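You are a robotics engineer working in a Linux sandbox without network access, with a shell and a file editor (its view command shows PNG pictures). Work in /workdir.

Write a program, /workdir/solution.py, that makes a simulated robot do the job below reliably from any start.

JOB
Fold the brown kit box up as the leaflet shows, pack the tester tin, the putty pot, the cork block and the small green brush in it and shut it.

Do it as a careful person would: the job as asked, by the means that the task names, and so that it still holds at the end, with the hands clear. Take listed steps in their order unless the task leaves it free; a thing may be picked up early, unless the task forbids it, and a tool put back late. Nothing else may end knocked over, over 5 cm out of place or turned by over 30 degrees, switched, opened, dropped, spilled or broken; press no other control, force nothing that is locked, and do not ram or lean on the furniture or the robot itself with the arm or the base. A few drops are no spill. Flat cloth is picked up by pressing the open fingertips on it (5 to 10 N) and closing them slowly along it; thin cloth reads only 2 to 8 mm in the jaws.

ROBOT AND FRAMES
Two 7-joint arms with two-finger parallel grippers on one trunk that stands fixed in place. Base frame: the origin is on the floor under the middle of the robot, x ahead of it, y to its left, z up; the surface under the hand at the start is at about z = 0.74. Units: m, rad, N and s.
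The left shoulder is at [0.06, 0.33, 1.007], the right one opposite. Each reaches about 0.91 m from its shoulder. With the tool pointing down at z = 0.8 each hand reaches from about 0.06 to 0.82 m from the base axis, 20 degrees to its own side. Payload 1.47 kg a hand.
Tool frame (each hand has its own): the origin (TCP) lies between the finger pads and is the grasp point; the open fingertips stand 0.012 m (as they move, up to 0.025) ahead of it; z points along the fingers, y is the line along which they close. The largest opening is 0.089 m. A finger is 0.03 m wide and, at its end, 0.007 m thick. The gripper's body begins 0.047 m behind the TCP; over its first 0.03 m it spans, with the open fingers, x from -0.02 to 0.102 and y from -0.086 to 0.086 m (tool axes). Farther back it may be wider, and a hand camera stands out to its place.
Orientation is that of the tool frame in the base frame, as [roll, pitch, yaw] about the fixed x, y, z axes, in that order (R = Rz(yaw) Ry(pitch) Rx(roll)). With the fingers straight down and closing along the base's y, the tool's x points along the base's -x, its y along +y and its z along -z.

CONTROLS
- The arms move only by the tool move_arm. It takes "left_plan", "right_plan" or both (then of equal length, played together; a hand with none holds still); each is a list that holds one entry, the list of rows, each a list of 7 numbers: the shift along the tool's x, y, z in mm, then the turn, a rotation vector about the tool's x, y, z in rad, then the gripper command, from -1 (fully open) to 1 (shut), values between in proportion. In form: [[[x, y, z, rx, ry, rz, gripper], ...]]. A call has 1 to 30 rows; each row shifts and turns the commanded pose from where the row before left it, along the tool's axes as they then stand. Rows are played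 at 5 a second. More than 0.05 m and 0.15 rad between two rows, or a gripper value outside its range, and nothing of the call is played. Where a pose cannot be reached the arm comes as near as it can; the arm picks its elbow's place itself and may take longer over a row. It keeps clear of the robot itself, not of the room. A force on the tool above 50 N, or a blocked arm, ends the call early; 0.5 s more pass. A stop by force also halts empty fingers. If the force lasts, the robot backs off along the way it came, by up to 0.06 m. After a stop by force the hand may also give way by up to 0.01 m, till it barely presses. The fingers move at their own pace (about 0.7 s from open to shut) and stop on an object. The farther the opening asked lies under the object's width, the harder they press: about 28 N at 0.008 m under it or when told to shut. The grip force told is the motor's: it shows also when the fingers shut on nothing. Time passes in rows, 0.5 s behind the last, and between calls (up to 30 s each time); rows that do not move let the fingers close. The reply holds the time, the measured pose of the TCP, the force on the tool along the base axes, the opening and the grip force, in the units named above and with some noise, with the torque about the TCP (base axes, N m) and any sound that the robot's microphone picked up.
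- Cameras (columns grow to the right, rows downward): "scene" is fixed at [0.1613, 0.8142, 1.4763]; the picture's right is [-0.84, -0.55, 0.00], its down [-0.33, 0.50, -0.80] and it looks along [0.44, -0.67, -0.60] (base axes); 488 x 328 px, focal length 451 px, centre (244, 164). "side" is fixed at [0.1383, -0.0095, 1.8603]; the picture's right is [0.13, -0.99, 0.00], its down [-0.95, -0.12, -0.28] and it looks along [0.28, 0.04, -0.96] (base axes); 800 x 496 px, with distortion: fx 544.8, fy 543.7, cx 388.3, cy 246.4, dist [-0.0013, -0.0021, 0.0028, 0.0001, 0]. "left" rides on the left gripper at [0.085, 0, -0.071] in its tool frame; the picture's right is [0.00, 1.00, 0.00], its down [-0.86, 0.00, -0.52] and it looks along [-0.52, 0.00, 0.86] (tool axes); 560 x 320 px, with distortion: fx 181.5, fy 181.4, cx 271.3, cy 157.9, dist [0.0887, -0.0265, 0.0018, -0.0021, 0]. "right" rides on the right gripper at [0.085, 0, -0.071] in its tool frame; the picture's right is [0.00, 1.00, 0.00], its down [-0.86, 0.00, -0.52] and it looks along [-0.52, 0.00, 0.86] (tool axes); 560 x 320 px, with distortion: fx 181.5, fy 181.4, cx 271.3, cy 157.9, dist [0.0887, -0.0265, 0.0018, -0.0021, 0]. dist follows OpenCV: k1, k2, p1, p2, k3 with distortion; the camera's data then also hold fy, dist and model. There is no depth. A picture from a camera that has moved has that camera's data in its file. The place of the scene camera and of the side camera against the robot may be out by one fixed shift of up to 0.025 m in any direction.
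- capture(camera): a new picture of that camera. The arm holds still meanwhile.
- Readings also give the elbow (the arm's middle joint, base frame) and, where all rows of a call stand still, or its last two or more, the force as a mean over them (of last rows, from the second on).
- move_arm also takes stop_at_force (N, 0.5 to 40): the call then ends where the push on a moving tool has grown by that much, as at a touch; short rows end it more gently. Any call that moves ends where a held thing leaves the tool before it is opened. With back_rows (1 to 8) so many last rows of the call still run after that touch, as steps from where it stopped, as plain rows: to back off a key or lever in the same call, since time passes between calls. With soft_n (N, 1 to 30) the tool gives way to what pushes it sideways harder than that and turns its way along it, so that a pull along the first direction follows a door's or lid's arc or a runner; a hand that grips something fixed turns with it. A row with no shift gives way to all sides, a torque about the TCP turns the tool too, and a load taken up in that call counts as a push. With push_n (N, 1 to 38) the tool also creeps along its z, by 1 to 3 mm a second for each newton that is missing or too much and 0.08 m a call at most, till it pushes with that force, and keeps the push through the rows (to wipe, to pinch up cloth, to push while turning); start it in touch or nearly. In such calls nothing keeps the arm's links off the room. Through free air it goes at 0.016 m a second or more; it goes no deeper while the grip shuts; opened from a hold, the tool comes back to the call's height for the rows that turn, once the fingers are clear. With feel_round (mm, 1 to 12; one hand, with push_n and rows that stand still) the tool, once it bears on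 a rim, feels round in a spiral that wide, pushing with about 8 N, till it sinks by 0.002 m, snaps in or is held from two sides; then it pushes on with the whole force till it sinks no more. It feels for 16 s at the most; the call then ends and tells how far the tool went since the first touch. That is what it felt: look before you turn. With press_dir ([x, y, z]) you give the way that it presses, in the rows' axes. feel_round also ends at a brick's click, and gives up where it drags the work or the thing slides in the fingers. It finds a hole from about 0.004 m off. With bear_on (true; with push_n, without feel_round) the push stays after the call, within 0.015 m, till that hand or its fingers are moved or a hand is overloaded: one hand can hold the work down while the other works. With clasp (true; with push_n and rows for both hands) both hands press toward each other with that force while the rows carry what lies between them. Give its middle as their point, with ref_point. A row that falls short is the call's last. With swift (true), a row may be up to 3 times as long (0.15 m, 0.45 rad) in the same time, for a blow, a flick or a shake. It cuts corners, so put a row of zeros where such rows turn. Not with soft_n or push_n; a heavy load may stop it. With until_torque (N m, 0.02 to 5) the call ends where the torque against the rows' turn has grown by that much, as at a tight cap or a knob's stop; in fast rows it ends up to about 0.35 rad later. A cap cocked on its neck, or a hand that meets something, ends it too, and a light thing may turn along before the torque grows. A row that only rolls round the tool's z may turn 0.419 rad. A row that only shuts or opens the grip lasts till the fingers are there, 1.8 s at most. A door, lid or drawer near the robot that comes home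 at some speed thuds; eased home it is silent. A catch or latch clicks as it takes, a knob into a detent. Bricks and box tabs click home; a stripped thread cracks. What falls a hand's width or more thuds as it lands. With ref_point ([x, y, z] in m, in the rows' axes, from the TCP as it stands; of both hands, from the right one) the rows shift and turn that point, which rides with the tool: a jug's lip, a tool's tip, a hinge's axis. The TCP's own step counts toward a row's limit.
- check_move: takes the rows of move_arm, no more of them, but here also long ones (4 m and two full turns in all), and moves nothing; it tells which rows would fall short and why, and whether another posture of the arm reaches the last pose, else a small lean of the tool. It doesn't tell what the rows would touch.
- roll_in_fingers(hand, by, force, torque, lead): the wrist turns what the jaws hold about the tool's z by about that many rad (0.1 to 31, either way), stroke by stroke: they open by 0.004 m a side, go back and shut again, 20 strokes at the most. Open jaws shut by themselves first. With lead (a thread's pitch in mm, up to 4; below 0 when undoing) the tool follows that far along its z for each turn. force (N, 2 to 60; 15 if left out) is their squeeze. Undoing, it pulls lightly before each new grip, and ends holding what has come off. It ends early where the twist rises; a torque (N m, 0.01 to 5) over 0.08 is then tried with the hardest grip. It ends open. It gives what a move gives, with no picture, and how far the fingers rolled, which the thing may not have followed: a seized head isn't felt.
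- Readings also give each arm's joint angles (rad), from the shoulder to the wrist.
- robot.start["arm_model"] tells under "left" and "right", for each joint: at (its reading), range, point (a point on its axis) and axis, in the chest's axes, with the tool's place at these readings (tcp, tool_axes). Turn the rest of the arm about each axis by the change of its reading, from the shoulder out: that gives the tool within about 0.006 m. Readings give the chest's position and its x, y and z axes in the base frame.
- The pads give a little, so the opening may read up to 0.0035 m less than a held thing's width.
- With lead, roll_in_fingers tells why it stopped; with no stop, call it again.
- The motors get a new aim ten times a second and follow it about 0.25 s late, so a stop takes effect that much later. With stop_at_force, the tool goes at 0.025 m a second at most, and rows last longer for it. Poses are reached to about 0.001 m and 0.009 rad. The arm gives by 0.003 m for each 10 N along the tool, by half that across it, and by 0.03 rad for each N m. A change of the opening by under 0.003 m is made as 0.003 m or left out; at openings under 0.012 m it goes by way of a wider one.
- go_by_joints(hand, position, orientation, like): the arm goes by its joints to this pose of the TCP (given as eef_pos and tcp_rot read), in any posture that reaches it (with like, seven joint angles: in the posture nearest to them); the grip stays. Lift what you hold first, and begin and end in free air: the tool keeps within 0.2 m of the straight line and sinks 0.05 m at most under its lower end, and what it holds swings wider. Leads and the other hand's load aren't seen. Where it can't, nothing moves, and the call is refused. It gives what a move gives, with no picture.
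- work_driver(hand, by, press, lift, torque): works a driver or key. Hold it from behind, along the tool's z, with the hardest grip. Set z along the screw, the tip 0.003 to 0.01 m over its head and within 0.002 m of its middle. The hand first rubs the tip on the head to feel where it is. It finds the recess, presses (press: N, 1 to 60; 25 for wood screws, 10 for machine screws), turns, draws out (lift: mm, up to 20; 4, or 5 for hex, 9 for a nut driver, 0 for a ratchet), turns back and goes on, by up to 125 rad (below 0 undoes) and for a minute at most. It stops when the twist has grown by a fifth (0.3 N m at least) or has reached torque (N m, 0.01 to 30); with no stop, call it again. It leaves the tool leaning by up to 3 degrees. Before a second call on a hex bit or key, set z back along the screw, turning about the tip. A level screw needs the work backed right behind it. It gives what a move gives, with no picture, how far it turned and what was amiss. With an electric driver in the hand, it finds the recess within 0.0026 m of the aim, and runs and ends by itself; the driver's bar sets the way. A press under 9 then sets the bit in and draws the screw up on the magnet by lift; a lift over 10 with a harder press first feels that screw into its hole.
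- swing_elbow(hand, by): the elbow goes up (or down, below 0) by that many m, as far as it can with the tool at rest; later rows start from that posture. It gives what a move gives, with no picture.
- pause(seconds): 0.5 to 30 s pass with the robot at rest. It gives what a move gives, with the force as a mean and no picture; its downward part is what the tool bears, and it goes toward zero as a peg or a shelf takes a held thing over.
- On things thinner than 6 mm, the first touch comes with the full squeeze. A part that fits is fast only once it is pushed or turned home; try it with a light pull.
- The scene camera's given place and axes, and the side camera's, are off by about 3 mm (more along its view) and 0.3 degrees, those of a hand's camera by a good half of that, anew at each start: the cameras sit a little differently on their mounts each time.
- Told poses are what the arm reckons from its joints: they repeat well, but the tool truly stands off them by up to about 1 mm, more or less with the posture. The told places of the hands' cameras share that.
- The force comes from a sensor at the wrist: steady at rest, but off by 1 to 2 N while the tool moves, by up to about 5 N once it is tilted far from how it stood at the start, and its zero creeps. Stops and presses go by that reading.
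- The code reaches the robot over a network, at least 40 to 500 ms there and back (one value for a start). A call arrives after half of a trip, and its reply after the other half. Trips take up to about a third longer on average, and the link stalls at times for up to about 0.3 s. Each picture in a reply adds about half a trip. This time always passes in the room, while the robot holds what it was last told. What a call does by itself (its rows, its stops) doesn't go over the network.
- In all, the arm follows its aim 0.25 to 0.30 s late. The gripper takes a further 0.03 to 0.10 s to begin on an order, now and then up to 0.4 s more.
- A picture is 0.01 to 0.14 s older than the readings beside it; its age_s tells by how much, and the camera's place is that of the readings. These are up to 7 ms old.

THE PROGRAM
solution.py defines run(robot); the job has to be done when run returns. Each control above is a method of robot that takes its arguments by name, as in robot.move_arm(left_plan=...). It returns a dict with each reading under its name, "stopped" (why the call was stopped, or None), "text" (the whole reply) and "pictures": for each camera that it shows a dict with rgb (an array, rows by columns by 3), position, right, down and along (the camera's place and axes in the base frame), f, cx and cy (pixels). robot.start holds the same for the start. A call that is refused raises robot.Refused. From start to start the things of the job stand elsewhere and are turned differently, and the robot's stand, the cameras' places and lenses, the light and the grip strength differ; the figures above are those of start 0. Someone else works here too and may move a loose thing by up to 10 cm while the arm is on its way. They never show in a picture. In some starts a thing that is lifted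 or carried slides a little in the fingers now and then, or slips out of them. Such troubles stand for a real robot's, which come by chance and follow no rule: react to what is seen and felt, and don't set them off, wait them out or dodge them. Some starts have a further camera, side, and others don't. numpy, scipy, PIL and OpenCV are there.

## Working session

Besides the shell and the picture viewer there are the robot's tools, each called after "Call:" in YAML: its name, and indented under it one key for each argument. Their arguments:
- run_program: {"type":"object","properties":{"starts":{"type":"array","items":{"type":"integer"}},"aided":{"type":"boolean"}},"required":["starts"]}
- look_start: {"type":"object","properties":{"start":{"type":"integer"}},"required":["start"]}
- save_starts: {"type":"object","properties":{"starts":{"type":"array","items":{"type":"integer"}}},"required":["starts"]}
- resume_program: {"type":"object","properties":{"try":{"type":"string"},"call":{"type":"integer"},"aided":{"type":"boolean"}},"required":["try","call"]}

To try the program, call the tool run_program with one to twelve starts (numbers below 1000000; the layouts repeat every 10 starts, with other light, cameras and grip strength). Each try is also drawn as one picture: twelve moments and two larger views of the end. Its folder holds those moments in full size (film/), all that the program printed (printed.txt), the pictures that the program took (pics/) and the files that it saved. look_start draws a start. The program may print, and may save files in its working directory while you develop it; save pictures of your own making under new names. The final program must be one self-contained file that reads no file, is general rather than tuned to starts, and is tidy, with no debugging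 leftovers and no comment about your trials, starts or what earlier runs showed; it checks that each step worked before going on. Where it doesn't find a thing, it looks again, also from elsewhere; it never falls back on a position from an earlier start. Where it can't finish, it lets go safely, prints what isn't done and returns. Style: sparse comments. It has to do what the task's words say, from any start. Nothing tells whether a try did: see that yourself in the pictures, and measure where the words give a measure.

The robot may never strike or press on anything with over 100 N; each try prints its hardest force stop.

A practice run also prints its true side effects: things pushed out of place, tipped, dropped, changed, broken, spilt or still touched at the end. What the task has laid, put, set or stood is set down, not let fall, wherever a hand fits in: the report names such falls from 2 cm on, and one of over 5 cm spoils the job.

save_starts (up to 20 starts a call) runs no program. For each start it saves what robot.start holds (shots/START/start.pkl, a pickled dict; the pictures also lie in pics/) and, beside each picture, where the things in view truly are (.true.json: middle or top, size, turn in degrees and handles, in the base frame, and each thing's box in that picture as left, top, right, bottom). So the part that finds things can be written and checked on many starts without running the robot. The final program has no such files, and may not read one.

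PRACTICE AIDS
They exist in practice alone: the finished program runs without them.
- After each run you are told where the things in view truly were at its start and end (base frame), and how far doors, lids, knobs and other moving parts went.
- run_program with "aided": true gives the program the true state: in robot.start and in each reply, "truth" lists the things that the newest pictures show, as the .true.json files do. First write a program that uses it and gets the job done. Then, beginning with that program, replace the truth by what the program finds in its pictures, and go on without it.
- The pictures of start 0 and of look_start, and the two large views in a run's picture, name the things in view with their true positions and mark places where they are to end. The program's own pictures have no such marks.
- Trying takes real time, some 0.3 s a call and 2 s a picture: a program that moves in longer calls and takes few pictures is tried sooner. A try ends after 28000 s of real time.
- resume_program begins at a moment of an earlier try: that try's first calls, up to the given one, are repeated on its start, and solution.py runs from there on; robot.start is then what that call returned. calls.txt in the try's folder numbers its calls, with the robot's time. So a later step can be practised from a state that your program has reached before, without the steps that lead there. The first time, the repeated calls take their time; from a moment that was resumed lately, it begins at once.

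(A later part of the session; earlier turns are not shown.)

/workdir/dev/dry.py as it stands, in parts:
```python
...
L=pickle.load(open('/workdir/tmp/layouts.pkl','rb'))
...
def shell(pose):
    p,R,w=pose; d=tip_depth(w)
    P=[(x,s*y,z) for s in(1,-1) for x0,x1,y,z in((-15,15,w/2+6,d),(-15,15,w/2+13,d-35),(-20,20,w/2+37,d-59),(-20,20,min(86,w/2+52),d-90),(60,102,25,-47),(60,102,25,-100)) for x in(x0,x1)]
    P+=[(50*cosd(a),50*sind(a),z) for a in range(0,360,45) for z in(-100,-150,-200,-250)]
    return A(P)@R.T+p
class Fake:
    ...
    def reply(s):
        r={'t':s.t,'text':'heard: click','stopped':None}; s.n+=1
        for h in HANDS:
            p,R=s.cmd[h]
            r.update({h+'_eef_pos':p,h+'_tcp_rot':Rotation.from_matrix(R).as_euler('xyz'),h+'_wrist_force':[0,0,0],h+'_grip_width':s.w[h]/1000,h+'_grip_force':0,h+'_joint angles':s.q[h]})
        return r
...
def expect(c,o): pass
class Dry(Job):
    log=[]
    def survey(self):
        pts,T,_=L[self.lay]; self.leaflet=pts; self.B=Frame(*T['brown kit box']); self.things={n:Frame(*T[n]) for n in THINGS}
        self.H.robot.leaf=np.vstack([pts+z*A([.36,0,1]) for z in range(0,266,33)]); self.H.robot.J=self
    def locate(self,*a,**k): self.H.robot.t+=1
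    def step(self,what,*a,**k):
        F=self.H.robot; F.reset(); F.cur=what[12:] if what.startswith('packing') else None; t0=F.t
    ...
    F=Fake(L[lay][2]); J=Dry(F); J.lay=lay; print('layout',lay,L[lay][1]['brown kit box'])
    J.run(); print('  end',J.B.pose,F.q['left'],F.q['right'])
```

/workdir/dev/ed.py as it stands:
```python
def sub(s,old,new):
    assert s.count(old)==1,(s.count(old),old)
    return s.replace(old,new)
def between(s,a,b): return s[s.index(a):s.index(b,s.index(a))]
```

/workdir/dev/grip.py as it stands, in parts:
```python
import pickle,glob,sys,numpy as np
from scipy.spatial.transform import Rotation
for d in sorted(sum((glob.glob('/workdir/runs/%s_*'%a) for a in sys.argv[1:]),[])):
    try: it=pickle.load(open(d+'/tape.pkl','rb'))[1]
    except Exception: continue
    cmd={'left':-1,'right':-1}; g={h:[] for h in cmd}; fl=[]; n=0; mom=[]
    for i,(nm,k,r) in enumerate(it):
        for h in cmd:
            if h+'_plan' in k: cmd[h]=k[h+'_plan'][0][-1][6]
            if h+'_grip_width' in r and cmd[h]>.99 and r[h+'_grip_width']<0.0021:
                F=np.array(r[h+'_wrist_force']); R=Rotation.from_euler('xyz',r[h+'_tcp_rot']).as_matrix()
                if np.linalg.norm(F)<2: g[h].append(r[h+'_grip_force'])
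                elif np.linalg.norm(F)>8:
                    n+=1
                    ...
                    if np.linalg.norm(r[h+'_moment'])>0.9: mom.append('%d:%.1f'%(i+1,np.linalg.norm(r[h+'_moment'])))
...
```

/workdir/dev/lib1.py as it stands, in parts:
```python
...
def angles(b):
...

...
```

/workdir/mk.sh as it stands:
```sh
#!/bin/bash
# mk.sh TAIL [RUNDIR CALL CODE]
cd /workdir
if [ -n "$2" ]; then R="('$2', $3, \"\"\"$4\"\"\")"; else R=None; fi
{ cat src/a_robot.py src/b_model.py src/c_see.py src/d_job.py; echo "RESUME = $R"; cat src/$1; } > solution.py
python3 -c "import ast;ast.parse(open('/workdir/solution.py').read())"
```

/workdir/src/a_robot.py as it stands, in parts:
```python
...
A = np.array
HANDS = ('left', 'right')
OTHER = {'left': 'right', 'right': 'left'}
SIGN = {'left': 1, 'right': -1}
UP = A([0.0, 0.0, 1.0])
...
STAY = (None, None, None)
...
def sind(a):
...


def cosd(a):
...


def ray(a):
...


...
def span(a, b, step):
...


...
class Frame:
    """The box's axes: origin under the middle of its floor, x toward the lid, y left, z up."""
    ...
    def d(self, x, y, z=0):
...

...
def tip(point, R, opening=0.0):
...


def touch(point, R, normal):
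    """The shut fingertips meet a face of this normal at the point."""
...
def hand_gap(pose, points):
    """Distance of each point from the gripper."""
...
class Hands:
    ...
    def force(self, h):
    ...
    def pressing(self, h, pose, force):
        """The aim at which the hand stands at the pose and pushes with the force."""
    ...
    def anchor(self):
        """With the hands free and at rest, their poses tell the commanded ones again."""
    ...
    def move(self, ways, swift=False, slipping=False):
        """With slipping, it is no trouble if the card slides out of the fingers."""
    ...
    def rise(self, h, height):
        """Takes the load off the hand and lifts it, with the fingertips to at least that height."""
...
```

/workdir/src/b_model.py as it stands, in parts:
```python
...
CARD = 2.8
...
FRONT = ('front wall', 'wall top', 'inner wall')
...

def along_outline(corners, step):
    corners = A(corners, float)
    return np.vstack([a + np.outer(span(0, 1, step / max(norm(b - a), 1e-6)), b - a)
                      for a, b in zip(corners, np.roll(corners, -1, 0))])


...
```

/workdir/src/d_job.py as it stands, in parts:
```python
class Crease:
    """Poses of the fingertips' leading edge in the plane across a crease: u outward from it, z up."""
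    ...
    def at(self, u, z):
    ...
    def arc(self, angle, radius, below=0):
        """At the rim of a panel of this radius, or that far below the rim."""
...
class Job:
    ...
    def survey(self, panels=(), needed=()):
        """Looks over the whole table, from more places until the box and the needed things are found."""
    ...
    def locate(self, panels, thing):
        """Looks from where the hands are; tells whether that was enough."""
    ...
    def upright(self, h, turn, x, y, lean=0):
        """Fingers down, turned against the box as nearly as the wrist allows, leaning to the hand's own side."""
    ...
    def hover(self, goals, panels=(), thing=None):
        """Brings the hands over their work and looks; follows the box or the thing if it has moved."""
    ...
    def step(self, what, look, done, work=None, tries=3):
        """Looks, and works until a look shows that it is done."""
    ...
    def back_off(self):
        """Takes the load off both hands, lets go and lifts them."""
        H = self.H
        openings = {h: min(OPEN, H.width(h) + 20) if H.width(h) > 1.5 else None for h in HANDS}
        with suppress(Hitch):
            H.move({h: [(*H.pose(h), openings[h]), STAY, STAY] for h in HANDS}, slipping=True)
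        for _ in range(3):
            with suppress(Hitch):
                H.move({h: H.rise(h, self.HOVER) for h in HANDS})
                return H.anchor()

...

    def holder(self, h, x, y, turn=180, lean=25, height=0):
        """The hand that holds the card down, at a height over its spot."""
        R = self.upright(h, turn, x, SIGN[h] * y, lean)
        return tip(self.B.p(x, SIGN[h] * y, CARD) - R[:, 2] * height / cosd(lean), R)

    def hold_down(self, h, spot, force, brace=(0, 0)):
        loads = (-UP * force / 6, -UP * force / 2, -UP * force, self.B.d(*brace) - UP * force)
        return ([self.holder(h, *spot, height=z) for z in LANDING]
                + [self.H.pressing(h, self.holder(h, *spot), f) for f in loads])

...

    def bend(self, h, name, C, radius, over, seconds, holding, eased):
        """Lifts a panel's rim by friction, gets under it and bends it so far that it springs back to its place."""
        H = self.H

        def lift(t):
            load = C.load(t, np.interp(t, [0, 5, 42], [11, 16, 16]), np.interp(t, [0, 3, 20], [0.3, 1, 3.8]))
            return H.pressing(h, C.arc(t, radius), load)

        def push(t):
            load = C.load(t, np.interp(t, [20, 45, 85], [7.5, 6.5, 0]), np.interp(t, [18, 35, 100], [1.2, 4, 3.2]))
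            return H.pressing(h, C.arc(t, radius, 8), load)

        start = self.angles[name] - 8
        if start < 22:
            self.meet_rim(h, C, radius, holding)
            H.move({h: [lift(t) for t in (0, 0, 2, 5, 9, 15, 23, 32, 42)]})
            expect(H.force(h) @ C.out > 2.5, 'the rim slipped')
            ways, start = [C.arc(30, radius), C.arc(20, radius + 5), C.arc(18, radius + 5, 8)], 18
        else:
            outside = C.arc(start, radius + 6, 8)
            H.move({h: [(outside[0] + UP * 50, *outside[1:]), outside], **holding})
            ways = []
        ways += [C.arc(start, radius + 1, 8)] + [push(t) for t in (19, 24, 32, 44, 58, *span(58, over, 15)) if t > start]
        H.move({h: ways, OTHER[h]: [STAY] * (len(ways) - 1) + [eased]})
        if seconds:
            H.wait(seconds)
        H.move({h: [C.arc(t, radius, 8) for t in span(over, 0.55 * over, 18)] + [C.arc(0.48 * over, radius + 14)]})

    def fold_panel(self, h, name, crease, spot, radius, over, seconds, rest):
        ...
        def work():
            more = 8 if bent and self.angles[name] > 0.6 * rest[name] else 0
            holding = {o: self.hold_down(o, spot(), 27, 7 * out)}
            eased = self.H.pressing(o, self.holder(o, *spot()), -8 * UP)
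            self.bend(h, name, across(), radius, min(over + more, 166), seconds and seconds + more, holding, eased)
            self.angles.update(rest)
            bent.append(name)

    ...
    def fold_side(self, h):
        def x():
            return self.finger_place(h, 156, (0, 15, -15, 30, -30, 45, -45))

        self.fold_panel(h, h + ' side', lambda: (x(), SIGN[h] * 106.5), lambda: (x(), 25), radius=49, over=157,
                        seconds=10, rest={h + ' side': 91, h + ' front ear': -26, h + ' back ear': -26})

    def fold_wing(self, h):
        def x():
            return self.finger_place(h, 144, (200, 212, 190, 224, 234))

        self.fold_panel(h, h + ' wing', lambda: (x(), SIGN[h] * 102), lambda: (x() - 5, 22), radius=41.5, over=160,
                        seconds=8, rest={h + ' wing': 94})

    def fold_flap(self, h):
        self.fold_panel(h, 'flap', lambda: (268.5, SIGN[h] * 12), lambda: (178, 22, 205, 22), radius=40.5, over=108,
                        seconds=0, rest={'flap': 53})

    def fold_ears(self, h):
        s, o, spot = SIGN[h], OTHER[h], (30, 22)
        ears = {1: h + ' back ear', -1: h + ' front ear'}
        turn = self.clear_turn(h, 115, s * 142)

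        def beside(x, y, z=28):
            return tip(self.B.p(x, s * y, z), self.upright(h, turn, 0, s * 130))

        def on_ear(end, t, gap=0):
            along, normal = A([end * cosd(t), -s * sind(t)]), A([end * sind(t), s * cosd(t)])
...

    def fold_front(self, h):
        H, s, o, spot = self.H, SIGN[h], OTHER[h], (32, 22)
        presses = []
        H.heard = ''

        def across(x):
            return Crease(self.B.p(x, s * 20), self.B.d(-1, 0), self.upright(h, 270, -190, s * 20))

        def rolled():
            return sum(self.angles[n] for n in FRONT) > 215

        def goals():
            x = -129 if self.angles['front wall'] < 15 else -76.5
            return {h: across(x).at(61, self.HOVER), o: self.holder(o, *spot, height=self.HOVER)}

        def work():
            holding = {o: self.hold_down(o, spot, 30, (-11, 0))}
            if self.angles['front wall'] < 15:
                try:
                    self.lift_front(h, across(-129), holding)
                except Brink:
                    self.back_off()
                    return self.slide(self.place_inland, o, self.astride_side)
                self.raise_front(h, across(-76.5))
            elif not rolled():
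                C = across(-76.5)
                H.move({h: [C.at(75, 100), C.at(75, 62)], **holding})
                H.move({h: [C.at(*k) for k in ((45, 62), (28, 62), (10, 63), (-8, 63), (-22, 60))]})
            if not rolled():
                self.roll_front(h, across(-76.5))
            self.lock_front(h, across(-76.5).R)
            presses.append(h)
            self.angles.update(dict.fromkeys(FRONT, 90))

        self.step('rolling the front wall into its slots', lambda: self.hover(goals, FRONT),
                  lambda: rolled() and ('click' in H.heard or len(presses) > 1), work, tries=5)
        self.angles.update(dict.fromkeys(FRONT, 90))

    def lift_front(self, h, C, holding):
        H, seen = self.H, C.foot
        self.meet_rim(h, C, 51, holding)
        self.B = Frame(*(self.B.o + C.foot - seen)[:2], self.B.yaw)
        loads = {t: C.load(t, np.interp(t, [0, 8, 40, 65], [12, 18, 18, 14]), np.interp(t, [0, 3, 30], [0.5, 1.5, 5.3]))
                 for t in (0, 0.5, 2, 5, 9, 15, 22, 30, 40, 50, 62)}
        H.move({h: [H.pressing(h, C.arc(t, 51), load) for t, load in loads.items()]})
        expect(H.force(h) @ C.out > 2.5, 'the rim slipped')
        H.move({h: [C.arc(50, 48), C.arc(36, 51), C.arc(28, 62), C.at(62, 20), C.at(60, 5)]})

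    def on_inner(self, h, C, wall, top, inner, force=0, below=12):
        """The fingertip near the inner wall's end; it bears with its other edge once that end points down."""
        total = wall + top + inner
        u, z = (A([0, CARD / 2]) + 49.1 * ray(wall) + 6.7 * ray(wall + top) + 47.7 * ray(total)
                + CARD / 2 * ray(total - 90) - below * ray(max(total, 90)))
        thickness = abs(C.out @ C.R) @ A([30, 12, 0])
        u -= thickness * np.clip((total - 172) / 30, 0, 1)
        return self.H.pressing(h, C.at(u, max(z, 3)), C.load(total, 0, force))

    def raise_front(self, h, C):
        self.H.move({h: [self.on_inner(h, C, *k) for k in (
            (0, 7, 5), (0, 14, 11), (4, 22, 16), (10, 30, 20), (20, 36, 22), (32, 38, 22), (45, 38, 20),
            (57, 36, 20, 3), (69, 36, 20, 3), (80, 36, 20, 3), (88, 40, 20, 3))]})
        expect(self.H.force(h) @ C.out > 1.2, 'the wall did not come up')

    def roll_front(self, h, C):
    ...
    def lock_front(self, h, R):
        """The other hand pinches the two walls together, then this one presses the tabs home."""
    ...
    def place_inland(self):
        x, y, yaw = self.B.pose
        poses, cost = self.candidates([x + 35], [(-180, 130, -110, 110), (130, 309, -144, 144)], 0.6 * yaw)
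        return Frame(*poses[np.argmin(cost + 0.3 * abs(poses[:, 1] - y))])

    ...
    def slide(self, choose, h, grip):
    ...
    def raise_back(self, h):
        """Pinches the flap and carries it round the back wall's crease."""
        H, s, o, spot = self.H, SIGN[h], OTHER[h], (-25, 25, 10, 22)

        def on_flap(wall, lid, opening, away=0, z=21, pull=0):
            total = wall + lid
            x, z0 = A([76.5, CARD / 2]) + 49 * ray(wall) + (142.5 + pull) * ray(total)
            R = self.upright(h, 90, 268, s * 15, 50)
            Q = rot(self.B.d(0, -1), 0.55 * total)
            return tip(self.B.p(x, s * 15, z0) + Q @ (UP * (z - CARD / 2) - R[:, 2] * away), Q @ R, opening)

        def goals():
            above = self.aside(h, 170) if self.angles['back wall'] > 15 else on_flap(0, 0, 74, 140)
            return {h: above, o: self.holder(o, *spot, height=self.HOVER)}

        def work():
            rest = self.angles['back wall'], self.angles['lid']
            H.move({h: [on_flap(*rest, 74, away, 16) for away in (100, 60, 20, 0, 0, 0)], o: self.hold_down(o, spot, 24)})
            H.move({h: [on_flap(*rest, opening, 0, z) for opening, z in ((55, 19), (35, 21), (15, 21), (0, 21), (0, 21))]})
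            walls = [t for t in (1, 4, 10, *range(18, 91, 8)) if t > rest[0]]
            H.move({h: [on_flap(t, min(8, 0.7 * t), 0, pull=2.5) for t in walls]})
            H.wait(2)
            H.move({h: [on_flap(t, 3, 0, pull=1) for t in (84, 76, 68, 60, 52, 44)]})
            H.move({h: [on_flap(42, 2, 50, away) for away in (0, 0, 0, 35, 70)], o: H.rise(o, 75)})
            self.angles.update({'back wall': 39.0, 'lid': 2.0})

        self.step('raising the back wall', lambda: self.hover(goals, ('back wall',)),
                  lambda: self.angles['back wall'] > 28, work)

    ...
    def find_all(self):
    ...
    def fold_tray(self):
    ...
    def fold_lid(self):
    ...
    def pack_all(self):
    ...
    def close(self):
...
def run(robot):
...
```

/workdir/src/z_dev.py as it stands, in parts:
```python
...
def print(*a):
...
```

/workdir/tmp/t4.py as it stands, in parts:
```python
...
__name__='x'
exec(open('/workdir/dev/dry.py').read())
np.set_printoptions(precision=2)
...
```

```bash
cd /workdir && sed -n 75,140p runs/049_start49/log.txt | cut -c1-200; python3 dev/grip.py 049 048; for s in 41 42 45; do grep -n "stopped in\|fell short\|^[a-z].*: " runs/049_start$s/log.txt | cut -c1-250; done
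```

```text
#84 193 back_off L[31.4,24.2,2.1] F[6.5,1.7,35.7] w2 R[-137.0,-8.9,67.3] F[-2.2,-1.3,-0.4] 
#85 195 back_off L[20.6,21.0,91.5] F[0.4,-0.3,-0.2] R[-135.5,-8.4,114.5] F[-0.1,-0.1,-0.1] 
#86 196 back_off L[20.1,20.3,114.3] F[0.5,-0.3,-0.3] R[-135.5,-8.3,115.6] F[-0.2,-0.3,-0.1] 
#88 201 travel L[-106.7,41.8,235.7] F[0.5,-0.3,-0.1] R[11.7,-318.6,235.1] F[0.0,0.2,-0.3] 
#89 205 travel L[32.6,75.1,118.6] F[0.6,-0.3,-0.3] R[-199.5,-9.2,114.6] F[-0.1,-0.3,-0.1] 
  look [495.4 110.9 -18.1] sup 0.29  fw 11 wt 20 iw 12
#92 209 travel L[32.5,75.3,119.0] F[0.5,-0.6,-0.1] R[-202.7,-7.8,115.8] F[0.3,-0.1,0.0] 
  look [497.  110.9 -18.4] sup 0.28  fw 11 wt 18 iw 14
#95 215 meet_rim L[32.1,24.4,2.8] F[7.1,1.9,32.1] R[-200.5,-7.7,0.1] F[-0.3,-1.6,10.5] 
#96 217 meet_rim R[-187.9,-8.3,0.0] F[-3.2,-1.2,4.0] 
#97 219 meet_rim R[-186.9,-8.2,0.0] F[-4.6,-2.3,4.6] 
  settle out -4.0 up 0.0
#98 224 lift_front R[-155.9,-11.4,39.7] F[-2.1,0.4,1.0] 
rolling the front wall into its slots: the rim slipped
#99 225 back_off L[29.5,24.3,4.1] F[1.4,-1.0,2.1] w22 R[-155.6,-10.4,39.4] F[-1.1,0.0,-0.4] 
#100 228 back_off L[30.0,23.0,115.7] F[0.2,-0.3,0.0] w22 R[-155.8,-10.2,114.5] F[0.2,-0.0,0.1] 
#102 232 travel L[-139.7,38.6,235.5] F[0.6,-0.2,-0.6] R[-20.3,-322.8,234.8] F[0.0,-0.1,0.3] 
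#103 235 travel L[32.1,76.1,117.8] F[0.4,-0.5,0.0] R[-200.3,-8.3,114.7] F[0.1,-0.4,-0.2] 
  look [521.9 104.8 -17.3] sup 0.27  fw 13 wt 18 iw 14
#106 240 travel L[32.1,76.8,118.4] F[0.4,-0.5,-0.1] R[-200.8,-7.5,115.3] F[0.4,-0.1,0.0] 
  look [521.7 104.7 -16.9] sup 0.25  fw 15 wt 18 iw 12
#109 245 work L[32.4,23.4,3.3] F[6.3,-0.4,34.0] R[-160.7,-6.9,62.4] F[0.1,-0.2,-0.2] 
#110 247 work R[-64.5,-7.3,60.5] F[-0.0,-0.5,-0.1] 
#111 248 roll_front R[-32.6,-8.1,39.5] F[0.2,0.3,0.0] 
#112 250 roll_front R[-39.6,-7.0,19.6] F[-0.4,-0.3,0.1] 
#113 252 lock_front L[-61.0,90.3,100.3] F[0.3,-0.4,0.0] w72 
#114 254 lock_front L[-60.0,68.8,11.0] F[-0.9,3.7,2.4] w50 
#115 255 lock_front L[-65.4,68.4,10.5] F[1.4,4.1,0.4] w24 
#116 257 lock_front L[-69.7,68.0,10.2] F[1.8,3.1,0.4] w3 
rolling the front wall into its slots: the two walls did not come together
#117 258 back_off L[-69.3,68.6,9.7] F[0.4,-0.4,0.3] w23 R[-38.9,-6.6,19.5] F[0.2,-0.2,-0.2] 
#118 260 back_off L[-68.9,68.6,113.7] F[0.5,-0.4,-0.2] w23 R[-38.8,-6.1,114.8] F[0.1,-0.2,-0.2] 
#120 265 travel L[-160.2,41.1,236.3] F[0.5,-0.2,-0.1] R[-49.8,-322.9,236.0] F[-0.2,0.3,-0.3] 
#122 270 travel L[32.3,76.1,117.6] F[0.2,-0.4,0.0] R[-147.9,-8.1,114.9] F[0.0,-0.4,-0.4] 
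  look [524.2 105.4 -16.8] sup 0.24  fw 13 wt 18 iw 12
#125 275 meet_rim L[32.1,22.6,3.2] F[5.5,-0.5,35.5] R[-199.2,-7.9,0.0] F[-1.2,-3.0,13.0] 
#126 276 meet_rim R[-187.6,-8.5,0.1] F[-4.9,-0.7,4.3] 
  settle out -2.4 up 0.1
#127 279 lift_front R[-155.2,-12.4,39.5] F[-1.4,0.0,-0.3] 
rolling the front wall into its slots: the rim slipped
#128 281 back_off L[30.0,22.8,4.8] F[0.9,-0.5,3.4] R[-155.6,-12.6,39.5] F[-0.9,0.0,-0.5] 
#129 282 back_off L[30.3,23.5,114.9] F[0.4,-0.2,-0.3] R[-156.2,-13.1,114.9] F[-0.0,0.1,-0.1] 
#131 286 travel L[-165.0,39.6,234.2] F[0.8,0.1,-0.2] R[-55.2,-324.4,235.2] F[0.0,-0.1,-0.3] 
#132 289 travel L[32.0,75.6,117.5] F[0.5,-0.3,-0.1] R[-199.4,-6.9,114.3] F[0.4,0.1,-0.4] 
  look [545.6  98.7 -15.1] sup 0.27  fw 15 wt 18 iw 12
#135 294 travel L[31.8,75.5,117.4] F[0.5,-0.4,-0.1] R[-148.8,-7.1,114.8] F[0.4,-0.1,0.0] 
  look [545.9  98.5 -16. ] sup 0.22  fw 15 wt 18 iw 10
#139 300 work L[32.5,22.9,3.3] F[4.7,0.5,35.3] R[-160.1,-7.7,62.3] F[0.5,-0.4,-0.2] 
#140 302 work R[-63.5,-8.1,60.2] F[0.2,-0.3,0.1] 
#141 303 roll_front R[-31.8,-10.2,39.1] F[0.2,-0.0,0.3] 
#142 305 roll_front R[-39.5,-8.1,19.8] F[0.2,0.3,0.2] 
#143 307 lock_front L[-60.8,90.5,99.1] F[0.7,0.1,-0.4] w72 
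#144 309 lock_front L[-60.2,67.2,10.7] F[-0.1,4.0,1.8] w50 
#145 310 lock_front L[-66.8,67.2,9.4] F[1.9,3.9,-0.2] w24 
#146 311 lock_front L[-70.9,66.8,9.3] F[2.1,3.5,-0.1] w3 
rolling the front wall into its slots: the two walls did not come together
#147 313 back_off L[-70.5,66.2,8.6] F[1.1,0.1,2.2] w23 R[-40.1,-9.0,18.3] F[-0.1,-1.0,0.1] 
#148 314 back_off L[-71.8,66.8,112.5] F[0.6,-0.2,-0.4] w23 R[-40.0,-8.9,113.9] F[0.2,-0.0,-0.4] 
#150 318 travel L[-184.6,42.9,235.2] F[0.9,-0.3,-0.2] R[-79.4,-322.9,234.8] F[0.5,-0.1,-0.2] 
#152 323 travel L[32.4,75.2,117.8] F[0.7,-0.1,-0.3] R[-145.7,-9.7,116.0] F[0.4,-0.1,0.0] 
  look [543.4  93.1 -15. ] sup 0.21  fw 11 wt 18 iw 12
Stopped at rolling the front wall into its slots. Not done: folding the tray, folding the lid, packing, shutting the box.
#155 327 back_off L[34.6,80.7,117.8] F[0.8,-0.1,-0.2] R[-145.1,-1.6,115.6] F[0.2,-0.5,0.0] 
#156 328 back_off L[34.8,80.7,118.8] F[0.8,-0.1,-0.3] R[-145.9,-2.1,116.6] F[0.6,-0.3,0.2] 
#158 331 withdraw L[34.9,80.6,219.7] F[0.6,-0.6,-0.8] R[-145.9,-1.9,218.9] F[0.3,-0.2,-0.3] 
048_start30 g [23, 23] 0/82  M 134:1.1 135:1.1 136:1.2
048_start33 g [14, 18] 0/80  M 124:1.3 125:1.3 126:1.3
048_start34 g [22, 23] 0/83  M
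048_start39 g [23, 23] 0/0  M
049_start41 g [23, 23] 0/88  M 37:1.8 38:1.8 39:1.8 40:1.8 41:1.8 42:1.6
049_start42 g [22, 23] 0/83  M
049_start45 g [23, 22] 0/82  M
049_start49 g [0, 17] 20/63 28:1.2/[0,3,-31] 40:1.2/[-3,-11,-5] 41:1.2/[-8,-6,-18] 42:0.8/[-1,-3,-8] 64:1.2/[1,8,-24] M
30:#29 79 meet_rim L[-0.5,169.4,0.7] F[-0.0,0.1,0.7] R[-0.3,-16.4,4.8] F[-2.0,-0.9,3.6] stopped in row 11 (right hand): the force on the tool passed its limit at 76 N (the readin
31:folding the left side: stopped in row 11 (right hand): the force on the tool passed its limit at 76 N (the readings are from after the stop); the commanded pose is now the measured one
44:#43 104 bend L[1.5,68.7,29.5] F[-1.0,1.9,4.1] R[-0.1,-19.4,5.2] F[-2.0,-0.9,3.3] stopped in row 16 (right hand): the force on the tool passed its limit at 50 N (the readin
45:folding the left side: stopped in row 16 (right hand): the force on the tool passed its limit at 50 N (the readings are from after the stop); the commanded pose is now the measured one
230:#252 530 tuck_flap L[-95.8,13.6,76.1] F[-0.3,-0.0,-0.2] R[36.0,-20.4,45.5] F[0.8,-0.3,1.5] w86 stopped in row 3 (right hand): the held thing left the tool; the commanded pose is now the
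217:#239 482 tuck_flap L[-36.6,10.2,66.3] F[0.7,-0.2,1.0] R[37.7,-19.9,46.7] F[-0.4,-0.2,0.1] w86 stopped in row 3 (right hand): the held thing left the tool; the commanded pose is now the
216:#237 516 tuck_flap L[-36.1,10.8,96.3] F[0.4,0.0,0.4] R[37.0,-20.6,46.8] F[0.7,-0.6,0.6] w86 stopped in row 5 (right hand): the held thing left the tool; the commanded pose is now the
```

```bash
cd /workdir && grep -h "look.* fw " runs/048_*/log.txt runs/049_*/log.txt | cut -c1-90 | head -24; cp -r src src_049
cat > tmp/e1.py <<'EOF'
exec(open('dev/ed.py').read())
s=open('src/d_job.py').read()
# holder
s=sub(s,between(s,"    def holder(self","    def hold_down"),'''    def holder(self, h, x, y=18, turn=180, height=0):
        """The hand that holds the card down, at a height over its spot. It leans away from the other hand."""
        R = self.upright(h, turn, x, SIGN[h] * y, 22)
        return tip(self.B.p(x, SIGN[h] * y, CARD) + R[:, 2] * height / R[2, 2], R)

''')
s=sub(s,"lambda: (x(), 25), radius=49, over=157,\n                        seconds=10, rest=","lambda: (x(),), radius=49, over=157,\n                        seconds=8, rest=")
s=sub(s,"lambda: (x() - 5, 22), radius","lambda: (x() - 5,), radius")
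s=sub(s,"lambda: (178, 22, 205, 22)","lambda: (178, 22, 205)")
s=sub(s,"OTHER[h], (30, 22)","OTHER[h], (30,)")
s=sub(s,"(-25, 25, 10, 22)","(-25, 25, 10)")
# slow end of the side bend
s=sub(s,'''        ways += [C.arc(start, radius + 1, 8)] + [push(t) for t in (19, 24, 32, 44, 58, *span(58, over, 15)) if t > start]
        H.move({h: ways, OTHER[h]: [STAY] * (len(ways) - 1) + [eased]})
''','''        stiff = 130 if 'side' in name else over
        ways += [C.arc(start, radius + 1, 8)] + [push(t) for t in (19, 24, 32, 44, 58, *span(58, stiff, 15)) if t > start]
        H.move({h: ways, OTHER[h]: [STAY] * (len(ways) - len(easing)) + easing})
        if stiff < over:
            # The ears meet the walls here, and need time to give way.
            H.move({h: [push(t) for t in span(stiff, over, 0.9)]})
''')
s=sub(s,"seconds, holding, eased):","seconds, holding, easing):")
s=sub(s,'''            eased = self.H.pressing(o, self.holder(o, *spot()), -8 * UP)
''','''            easing = [self.H.pressing(o, self.holder(o, *spot()), f * self.B.d(*out / 4, -1)) for f in (22, 16, 11)]
''')
s=sub(s,"seconds + more, holding, eased)","seconds + more, holding, easing)")
# reopen after a hitch
s=sub(s,'''        """Takes the load off both hands, lets go and lifts them."""''','''        """Takes the load off both hands, lets go, lifts and opens them: halted fingers stay slack till they move."""''')
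s=sub(s,"H.move({h: H.rise(h, self.HOVER) for h in HANDS})\n                return H.anchor()","H.move({h: H.rise(h, self.HOVER) + [(None, None, max(25, H.aim[h][2]))] for h in HANDS})\n                return H.anchor()")
# front
s=sub(s,between(s,"    def fold_front(self","    def lift_front"),'''    def fold_front(self, h):
        H, s, o, spot = self.H, SIGN[h], OTHER[h], (32,)
        presses, slides = [], []
        H.heard = ''

        def across(x, y):
            return Crease(self.B.p(x, s * y), self.B.d(-1, 0), self.upright(h, 270, -190, s * y))

        def state():
            return [self.angles[n] for n in FRONT]

        def flat():
            return front_rim(*state())[1] < 11 and sum(state()) < 80

        def rolled():
            return sum(state()) > 215

        def goals():
            return {h: across(-129 if sum(state()) < 80 else -76.5, 18).at(61, self.HOVER),
                    o: self.holder(o, *spot, height=self.HOVER)}

        def make_room():
            slides.append(o)
            self.back_off()
            self.slide(self.place_inland, o, self.astride_side)

        def work():
            if s * self.B.p(-140, 0)[1] < -142 and not slides and not rolled():
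                return make_room()
            holding = {o: self.hold_down(o, spot, 30, (-11, 0))}
            if flat():
                try:
                    self.lift_front(h, across(-129, 18), holding)
                except Brink:
                    return make_room()
                self.raise_front(h, across(-76.5, 32), (0, 0, 0))
            elif sum(state()) < 80:
                C = across(-76.5, 32)
                p, R, w = self.on_inner(h, C, *state())
                H.move({h: [(p + 16 * C.out + z * UP, R, w) for z in (30, 0)], **holding})
                self.raise_front(h, C, state())
            elif not rolled():
                C = across(-76.5, 32)
                H.move({h: [C.at(75, 100), C.at(75, 62)], **holding})
                H.move({h: [C.at(*k) for k in ((45, 62), (28, 62), (10, 63), (-8, 63), (-22, 60))]})
            if not rolled():
                self.roll_front(h, across(-76.5, 32))
            self.lock_front(h, across(-76.5, 20).R)
            presses.append(h)
            self.angles.update(dict.fromkeys(FRONT, 90))

        self.step('rolling the front wall into its slots', lambda: self.hover(goals, FRONT),
                  lambda: rolled() and ('click' in H.heard or len(presses) > 1), work, tries=6)
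        self.angles.update(dict.fromkeys(FRONT, 90))

''')
s=sub(s,'''        u, z = (A([0, CARD / 2]) + 49.1 * ray(wall) + 6.7 * ray(wall + top) + 47.7 * ray(total)
                + CARD / 2 * ray(total - 90) - below * ray(max(total, 90)))
''','''        u, z = front_rim(wall, top, inner) + CARD / 2 * ray(total - 90) - below * ray(max(total, 90))
''')
s=sub(s,between(s,"    def raise_front(self","        expect(self.H.force(h) @ C.out > 1.2"),'''    def raise_front(self, h, C, state):
        stages = ((0, 7, 5), (0, 14, 11), (4, 22, 16), (10, 30, 20), (20, 36, 22), (32, 38, 22), (45, 38, 20),
                  (57, 36, 20, 3), (69, 36, 20, 3), (80, 36, 20, 3), (88, 40, 20, 3))
        self.H.move({h: [self.on_inner(h, C, *k) for k in stages if sum(k[:3]) > sum(state)]})
''')
s=sub(s,"cost + 0.3 * abs(poses[:, 1] - y))","cost + 0.3 * abs(poses[:, 1] - np.clip(y, -60, 60)))")
open('src/d_job.py','w').write(s)
s=open('src/b_model.py').read()
s=sub(s,'''def along_outline(''','''def front_rim(wall, top, inner):
    """The free end of the inner wall: how far out from the floor's crease, and how high."""
    return A([0, CARD / 2]) + 49.1 * ray(wall) + 6.7 * ray(wall + top) + 47.7 * ray(wall + top + inner)


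def along_outline(''')
open('src/b_model.py','w').write(s)
# dry run
s=open('dev/dry.py').read()
s=sub(s,"    def survey(self):","    def survey(self,*a,**k):")
s=sub(s,"    def locate(self,*a,**k): self.H.robot.t+=1","    def locate(self,*a,**k):\n        self.H.robot.t+=1; return True")
s=sub(s,"    J.run(); print(","    J.survey(); J.find_all(); J.fold_tray(); J.fold_lid(); J.pack_all(); J.close(); print(")
open('dev/dry.py','w').write(s)
EOF
python3 tmp/e1.py && OMP_NUM_THREADS=1 timeout 500 python3 dev/dry.py -v 9 2>&1 | cut -c1-170
```

```text
  look [500.7 -45.   -3.3] sup 0.30 err(-0,-0,1) fw 0/0 wt 0/-0 iw 0/-0
  look [499.8 -45.8  -2.7] sup 0.33 err(-1,0,0) fw 88/89 wt 98/90 iw 88/89
  look [458.5  38.2  12.5] sup 0.36 err(-1,1,0) fw 0/0 wt 0/-0 iw 0/-0
  look [459.2  38.8  12.5] sup 0.39 err(-2,1,0) fw 88/89 wt 98/89 iw 90/90
  look [538.3  39.3 -23.6] sup 0.35 err(-0,-1,0) fw 2/0 wt 0/-0 iw 0/-0
  look [574.7  38.8 -13.7] sup 0.36 err(1,-2,0) fw 0/0 wt 0/-0 iw 2/-0
  look [575.1  38.7 -13.1] sup 0.39 err(1,-2,1) fw 92/89 wt 96/90 iw 90/89
  look [ 455.7 -101.3   -4.5] sup 0.37  fw 2 wt 0 iw 0
  look [ 458.2 -102.6   -4. ] sup 0.38  fw 88 wt 98 iw 90
  look [434.1 -51.9  12.1] sup 0.43  fw 2 wt 0 iw 0
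  look [469.5 -52.9   7.4] sup 0.39  fw 2 wt 0 iw 0
  look [469.3 -50.5   7.4] sup 0.40  fw 90 wt 98 iw 90
  look [484.1  -4.1  22.5] sup 0.40  fw 0 wt 0 iw 0
  look [518.3 -62.8  13.5] sup 0.39  fw 0 wt 0 iw 0
  look [517.7 -61.1  13.5] sup 0.39  fw 90 wt 98 iw 90
  look [469.  116.8 -18.1] sup 0.29  fw 0 wt 0 iw 0
  look [495.4 110.9 -18.1] sup 0.29  fw 11 wt 20 iw 12
  look [497.  110.9 -18.4] sup 0.28  fw 11 wt 18 iw 14
  look [521.9 104.8 -17.3] sup 0.27  fw 13 wt 18 iw 14
  look [521.7 104.7 -16.9] sup 0.25  fw 15 wt 18 iw 12
  look [524.2 105.4 -16.8] sup 0.24  fw 13 wt 18 iw 12
  look [545.6  98.7 -15.1] sup 0.27  fw 15 wt 18 iw 12
  look [545.9  98.5 -16. ] sup 0.22  fw 15 wt 18 iw 10
  look [543.4  93.1 -15. ] sup 0.21  fw 11 wt 18 iw 12
layout 9 [457.  85. -15.]
  looking over the table   0s j7  0.00  0.00 err   0 hh 999 leaf 999 item 999 j6 9.0 j4 9.0 j135 0.0 wr 999  
folding the right side: there is no table beside the rim
folding the right side: there is no table beside the rim
folding the right side: there is no table beside the rim
folding the right side: there is no table beside the rim
Traceback (most recent call last):
  File "/workdir/dev/dry.py", line 88, in <module>
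    J.survey(); J.find_all(); J.fold_tray(); J.fold_lid(); J.pack_all(); J.close(); print('  end',J.B.pose,F.q['left'],F.q['right'])
                              ~~~~~~~~~~~^^
  File "d_job", line 709, in fold_tray
  File "d_job", line 276, in fold_side
  File "d_job", line 268, in fold_panel
  File "/workdir/dev/dry.py", line 80, in step
    Job.step(self,what,*a,**k); m=F.m
    ~~~~~~~~^^^^^^^^^^^^^^^^^^
  File "d_job", line 147, in step
Unfinished: folding the right side
```

```bash
cd /workdir && sed -i "s/h+'_wrist_force':\[0,0,0\]/h+'_wrist_force':[0,0,4.5]/" dev/dry.py && OMP_NUM_THREADS=1 timeout 500 python3 dev/dry.py -v 9 2>&1 | cut -c1-170;  OMP_NUM_THREADS=1 timeout 500 python3 dev/dry.py 0 1 2 3 4 5 6 7 8 2>&1 | cut -c1-170 | grep -v "^  end"
```

```text
layout 9 [457.  85. -15.]
  looking over the table   0s j7  0.00  0.00 err   0 hh 999 leaf 999 item 999 j6 9.0 j4 9.0 j135 0.0 wr 999  
  folding the right side  44s j7 -0.59  1.08 err   0 hh  16 leaf 122 item  17 j6 0.5 j4 2.0 j135 0.8 wr 371  
  folding the left side   38s j7 -0.37  0.88 err   0 hh  17 leaf  37 item  36 j6 0.1 j4 2.2 j135 0.7 wr 348  
  folding the left ears   25s j7  0.19  0.61 err   0 hh  20 leaf  45 item  59 j6 0.2 j4 1.8 j135 0.7 wr 355  
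  folding the right ears  26s j7 -0.58  1.25 err   0 hh  15 leaf  79 item  62 j6 0.5 j4 1.8 j135 0.9 wr 265  
  nt wall into its slots  45s j7  1.42  2.79 err   0 hh   0 leaf  63 item  65 j6 0.6 j4 1.9 j135 1.2 wr 243  roll_front:407 row 2/3
  sliding the box         12s j7  1.85  2.61 err   0 hh  75 leaf  93 item  77 j6 0.4 j4 2.0 j135 1.4 wr 294 [390.    1.7 -15. ] 
  folding the flap        28s j7  1.82  2.29 err   0 hh   1 leaf 137 item  96 j6 0.7 j4 1.0 j135 1.2 wr 355  bend:239 row 12/13
  folding the right wing  33s j7  0.30  2.21 err   0 hh  16 leaf 137 item   2 j6 0.6 j4 1.0 j135 0.5 wr 403  
  folding the left wing   32s j7  0.22  0.48 err   0 hh  17 leaf 124 item  78 j6 0.3 j4 1.4 j135 0.6 wr 488  
  sliding the box         12s j7  1.79  0.56 err   0 hh 122 leaf 120 item 131 j6 0.4 j4 1.5 j135 0.7 wr 316 [470.   31.7  -2. ] 
  raising the back wall   32s j7 -2.12 -1.25 err   0 hh  64 leaf 149 item 125 j6 -0.8 j4 1.0 j135 2.2 wr 380  
  packing the tester tin  26s j7 -2.05 -1.00 err   3 hh 102 leaf 116 item  33 j6 0.4 j4 2.0 j135 2.5 wr 361  
  packing the putty pot   17s j7 -1.10 -1.08 err   0 hh 102 leaf  50 item  58 j6 0.4 j4 2.1 j135 0.7 wr 362  
  packing the cork block  21s j7 -2.46 -0.88 err   0 hh  56 leaf  50 item   5 j6 0.5 j4 2.1 j135 1.0 wr 393  
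   the small green brush  18s j7  0.55 -1.09 err   0 hh  51 leaf  50 item   6 j6 0.5 j4 1.7 j135 1.0 wr 394  
  shutting the lid        50s j7 -2.28  2.19 err  23 hh  11 leaf  50 item  17 j6 -0.1 j4 0.4 j135 2.7 wr 312  move:269 row 4/5
  end [470.   31.7  -2. ] [-1.8  0.4  2.3  2.7 -1.1  0.3 -1.6] [ 0.2  0.1  0.   2.2  0.4  0.9 -0. ]
layout 0 [499. -45.  -4.]
  folding the flap        29s j7  2.21  1.93 err   0 hh   1 leaf 153 item 133 j6 0.5 j4 1.0 j135 1.3 wr 279  bend:239 row 12/13
  shutting the lid        50s j7 -2.44  1.87 err   0 hh  11 leaf 130 item  17 j6 -0.7 j4 0.8 j135 2.4 wr 306  move:269 row 0/5
layout 1 [465. -46.  -8.]
  folding the flap        29s j7  2.14  1.94 err   0 hh   1 leaf 178 item 120 j6 0.6 j4 1.0 j135 1.2 wr 286  bend:239 row 12/13
  shutting the lid        50s j7 -2.50  1.96 err   0 hh  11 leaf 118 item  17 j6 -0.7 j4 0.8 j135 2.4 wr 305  move:269 row 0/5
layout 2 [434. -53.  12.]
  nt wall into its slots  45s j7  2.78  1.58 err   0 hh   0 leaf 231 item  43 j6 0.5 j4 2.1 j135 1.1 wr 210  roll_front:407 row 2/3
  folding the flap        28s j7  0.78  1.92 err   0 hh   1 leaf 168 item 127 j6 0.6 j4 1.0 j135 0.8 wr 370  bend:239 row 12/13
  shutting the lid        50s j7 -2.40  1.85 err   0 hh  11 leaf 129 item  17 j6 -0.2 j4 0.8 j135 2.5 wr 277  move:269 row 0/5
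layout 3 [458.  37.  13.]
  folding the flap        28s j7  0.82  1.94 err   0 hh   0 leaf 182 item  74 j6 0.4 j4 1.0 j135 0.8 wr 340  bend:239 row 12/13
  shutting the lid        50s j7 -2.43  2.18 err   6 hh  11 leaf 141 item  17 j6 -0.1 j4 0.3 j135 2.6 wr 302  move:269 row 0/5
layout 4 [537.  38. -24.]
  folding the flap        29s j7  2.33  2.10 err   0 hh   0 leaf 189 item  69 j6 0.5 j4 1.0 j135 1.4 wr 295  bend:239 row 12/13
  packing the cork block  19s j7 -1.19 -1.02 err   0 hh  56 leaf  11 item   5 j6 0.7 j4 1.8 j135 0.9 wr 393  
  shutting the lid        50s j7 -2.38  1.94 err   0 hh  11 leaf 148 item  17 j6 -0.7 j4 0.8 j135 2.4 wr 306  move:269 row 0/5
layout 5 [484.  -2.  22.]
  folding the flap        28s j7  0.80  2.04 err   0 hh   1 leaf 201 item  88 j6 0.5 j4 1.0 j135 0.8 wr 346  bend:239 row 12/13
  shutting the lid        50s j7 -2.39  1.97 err   0 hh  11 leaf 163 item  17 j6 -0.7 j4 0.8 j135 2.4 wr 305  move:269 row 0/5
layout 6 [548. -68.  19.]
  folding the left ears   26s j7  0.65 -0.48 err   0 hh   4 leaf  34 item  61 j6 0.6 j4 1.4 j135 0.7 wr 342  work:313 row 2/6
  folding the flap        28s j7  0.83  2.02 err   0 hh   1 leaf 123 item 108 j6 0.5 j4 1.0 j135 0.9 wr 373  bend:239 row 12/13
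  packing the cork block  20s j7 -1.79 -1.04 err   0 hh  56 leaf   8 item   5 j6 0.6 j4 1.9 j135 0.9 wr 391  
  shutting the lid        50s j7 -2.40  1.94 err   0 hh  11 leaf  73 item  17 j6 -0.2 j4 0.8 j135 2.5 wr 277  move:269 row 0/5
layout 7 [544.  -8. -15.]
  folding the flap        28s j7  1.85  2.22 err   0 hh   0 leaf 200 item  68 j6 0.6 j4 1.0 j135 1.0 wr 345  bend:239 row 12/13
  shutting the lid        50s j7 -2.41  2.02 err   4 hh  11 leaf 191 item  17 j6 -0.1 j4 0.6 j135 2.5 wr 259  move:269 row 0/5
layout 8 [ 519. -129.    1.]
  folding the flap        28s j7  0.77  1.95 err   0 hh   1 leaf 103 item 130 j6 0.5 j4 1.0 j135 0.8 wr 370  bend:239 row 12/13
  raising the back wall   32s j7 -2.28 -1.31 err   2 hh  65 leaf 190 item  75 j6 -0.7 j4 1.1 j135 2.2 wr 356  
  shutting the lid        50s j7 -2.50  1.88 err   0 hh  11 leaf 101 item  17 j6 -0.2 j4 0.8 j135 2.5 wr 276  move:269 row 0/5
```

```bash
cd /workdir && cat > tmp/e2.py <<'EOF'
import sys; sys.argv=sys.argv[:1]
__name__='x'; exec(open('/workdir/dev/dry.py').read())
F=Fake(L[0][2]); J=Dry(F); J.lay=0; J.survey(); J.B=Frame(520,0,0)
h,o,s='left','right',1
def gap(a,b): return min(hand_gap(a,shell(b)).min(),hand_gap(b,shell(a)).min())
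for turn in (180,165,150,135):
    R=J.upright(h,turn,0,130)
    def on_ear(end,t):
        along, normal = A([end * cosd(t), -s * sind(t)]), A([end * sind(t), s * cosd(t)])
        return touch(J.B.p(*(A([end * 73.2, s * 109]) + 44 * along + 1.4 * normal), 20), R, J.B.d(*normal))
    print(turn,[(x,y,round(min(gap(on_ear(e,t),J.holder(o,x,y)) for e in(1,-1) for t in range(0,166,15)))) for x in(-30,-15,0,15,30,45) for y in(18,)])
h,o,s='left','right',1
for y in (20,26,32,38,44):
    C=Crease(J.B.p(-76.5,y),J.B.d(-1,0),J.upright(h,270,-190,y))
    print(y,[(x,round(min(gap(J.on_inner(h,C,89,*k,below=10),J.holder(o,x,18)) for k in((52,20,6),(68,21,6),(82,22,7),(90,28,7),(90,48,7))),1)) for x in (32,40,48,56)])
EOF
OMP_NUM_THREADS=1 python3 tmp/e2.py; cp -r src /tmp/src_new; cp src_049/*.py src/; OMP_NUM_THREADS=1 python3 dev/dry.py -v 6 | grep "ears\|slots" | cut -c1-150; cp /tmp/src_new/*.py src/; grep -c front_rim src/d_job.py
```

```text
180 [(-30, 18, 15), (-15, 18, 15), (0, 18, 15), (15, 18, 15), (30, 18, 15), (45, 18, 15)]
165 [(-30, 18, 13), (-15, 18, 11), (0, 18, 14), (15, 18, 12), (30, 18, 12), (45, 18, 13)]
150 [(-30, 18, 0), (-15, 18, 0), (0, 18, 0), (15, 18, 0), (30, 18, 2), (45, 18, 9)]
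135 [(-30, 18, 0), (-15, 18, 0), (0, 18, 0), (15, 18, 0), (30, 18, 0), (45, 18, 0)]
20 [(32, np.float64(0.0)), (40, np.float64(0.0)), (48, np.float64(0.0)), (56, np.float64(0.1))]
26 [(32, np.float64(2.1)), (40, np.float64(2.1)), (48, np.float64(2.1)), (56, np.float64(2.7))]
32 [(32, np.float64(8.1)), (40, np.float64(8.1)), (48, np.float64(8.1)), (56, np.float64(8.7))]
38 [(32, np.float64(9.8)), (40, np.float64(14.1)), (48, np.float64(14.1)), (56, np.float64(14.7))]
44 [(32, np.float64(12.0)), (40, np.float64(16.8)), (48, np.float64(20.1)), (56, np.float64(20.7))]
  folding the right ears  25s j7  0.52 -0.26 err   0 hh  29 leaf  96 item  71 j6 0.3 j4 1.2 j135 0.7 wr 428  
  folding the left ears   26s j7  0.63 -0.55 err   0 hh   8 leaf  34 item  61 j6 0.5 j4 1.4 j135 0.7 wr 341  work:309 row 2/6
  nt wall into its slots  46s j7  2.80  1.14 err   0 hh   0 leaf 117 item  85 j6 0.7 j4 1.5 j135 1.2 wr 327  roll_front:387 row 2/3
2
```

```bash
cd /workdir && sed -i 's/OTHER\[h\], (30,)/OTHER[h], (42,)/; s/across(-76.5, 32)/across(-76.5, 35)/' src/d_job.py && OMP_NUM_THREADS=1 python3 dev/dry.py -v 6 | grep "ears\|slots" | cut -c1-150; ./mk.sh z_dev.py
```

```text
  folding the right ears  25s j7  0.61 -0.25 err   0 hh  20 leaf  95 item  71 j6 0.3 j4 1.2 j135 0.7 wr 434  
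  folding the left ears   26s j7  0.65 -0.47 err   0 hh   5 leaf  34 item  61 j6 0.6 j4 1.4 j135 0.7 wr 342  work:313 row 1/6
  nt wall into its slots  46s j7  2.82  1.15 err   0 hh   0 leaf 117 item  85 j6 0.7 j4 1.6 j135 1.1 wr 329  roll_front:407 row 2/3
```

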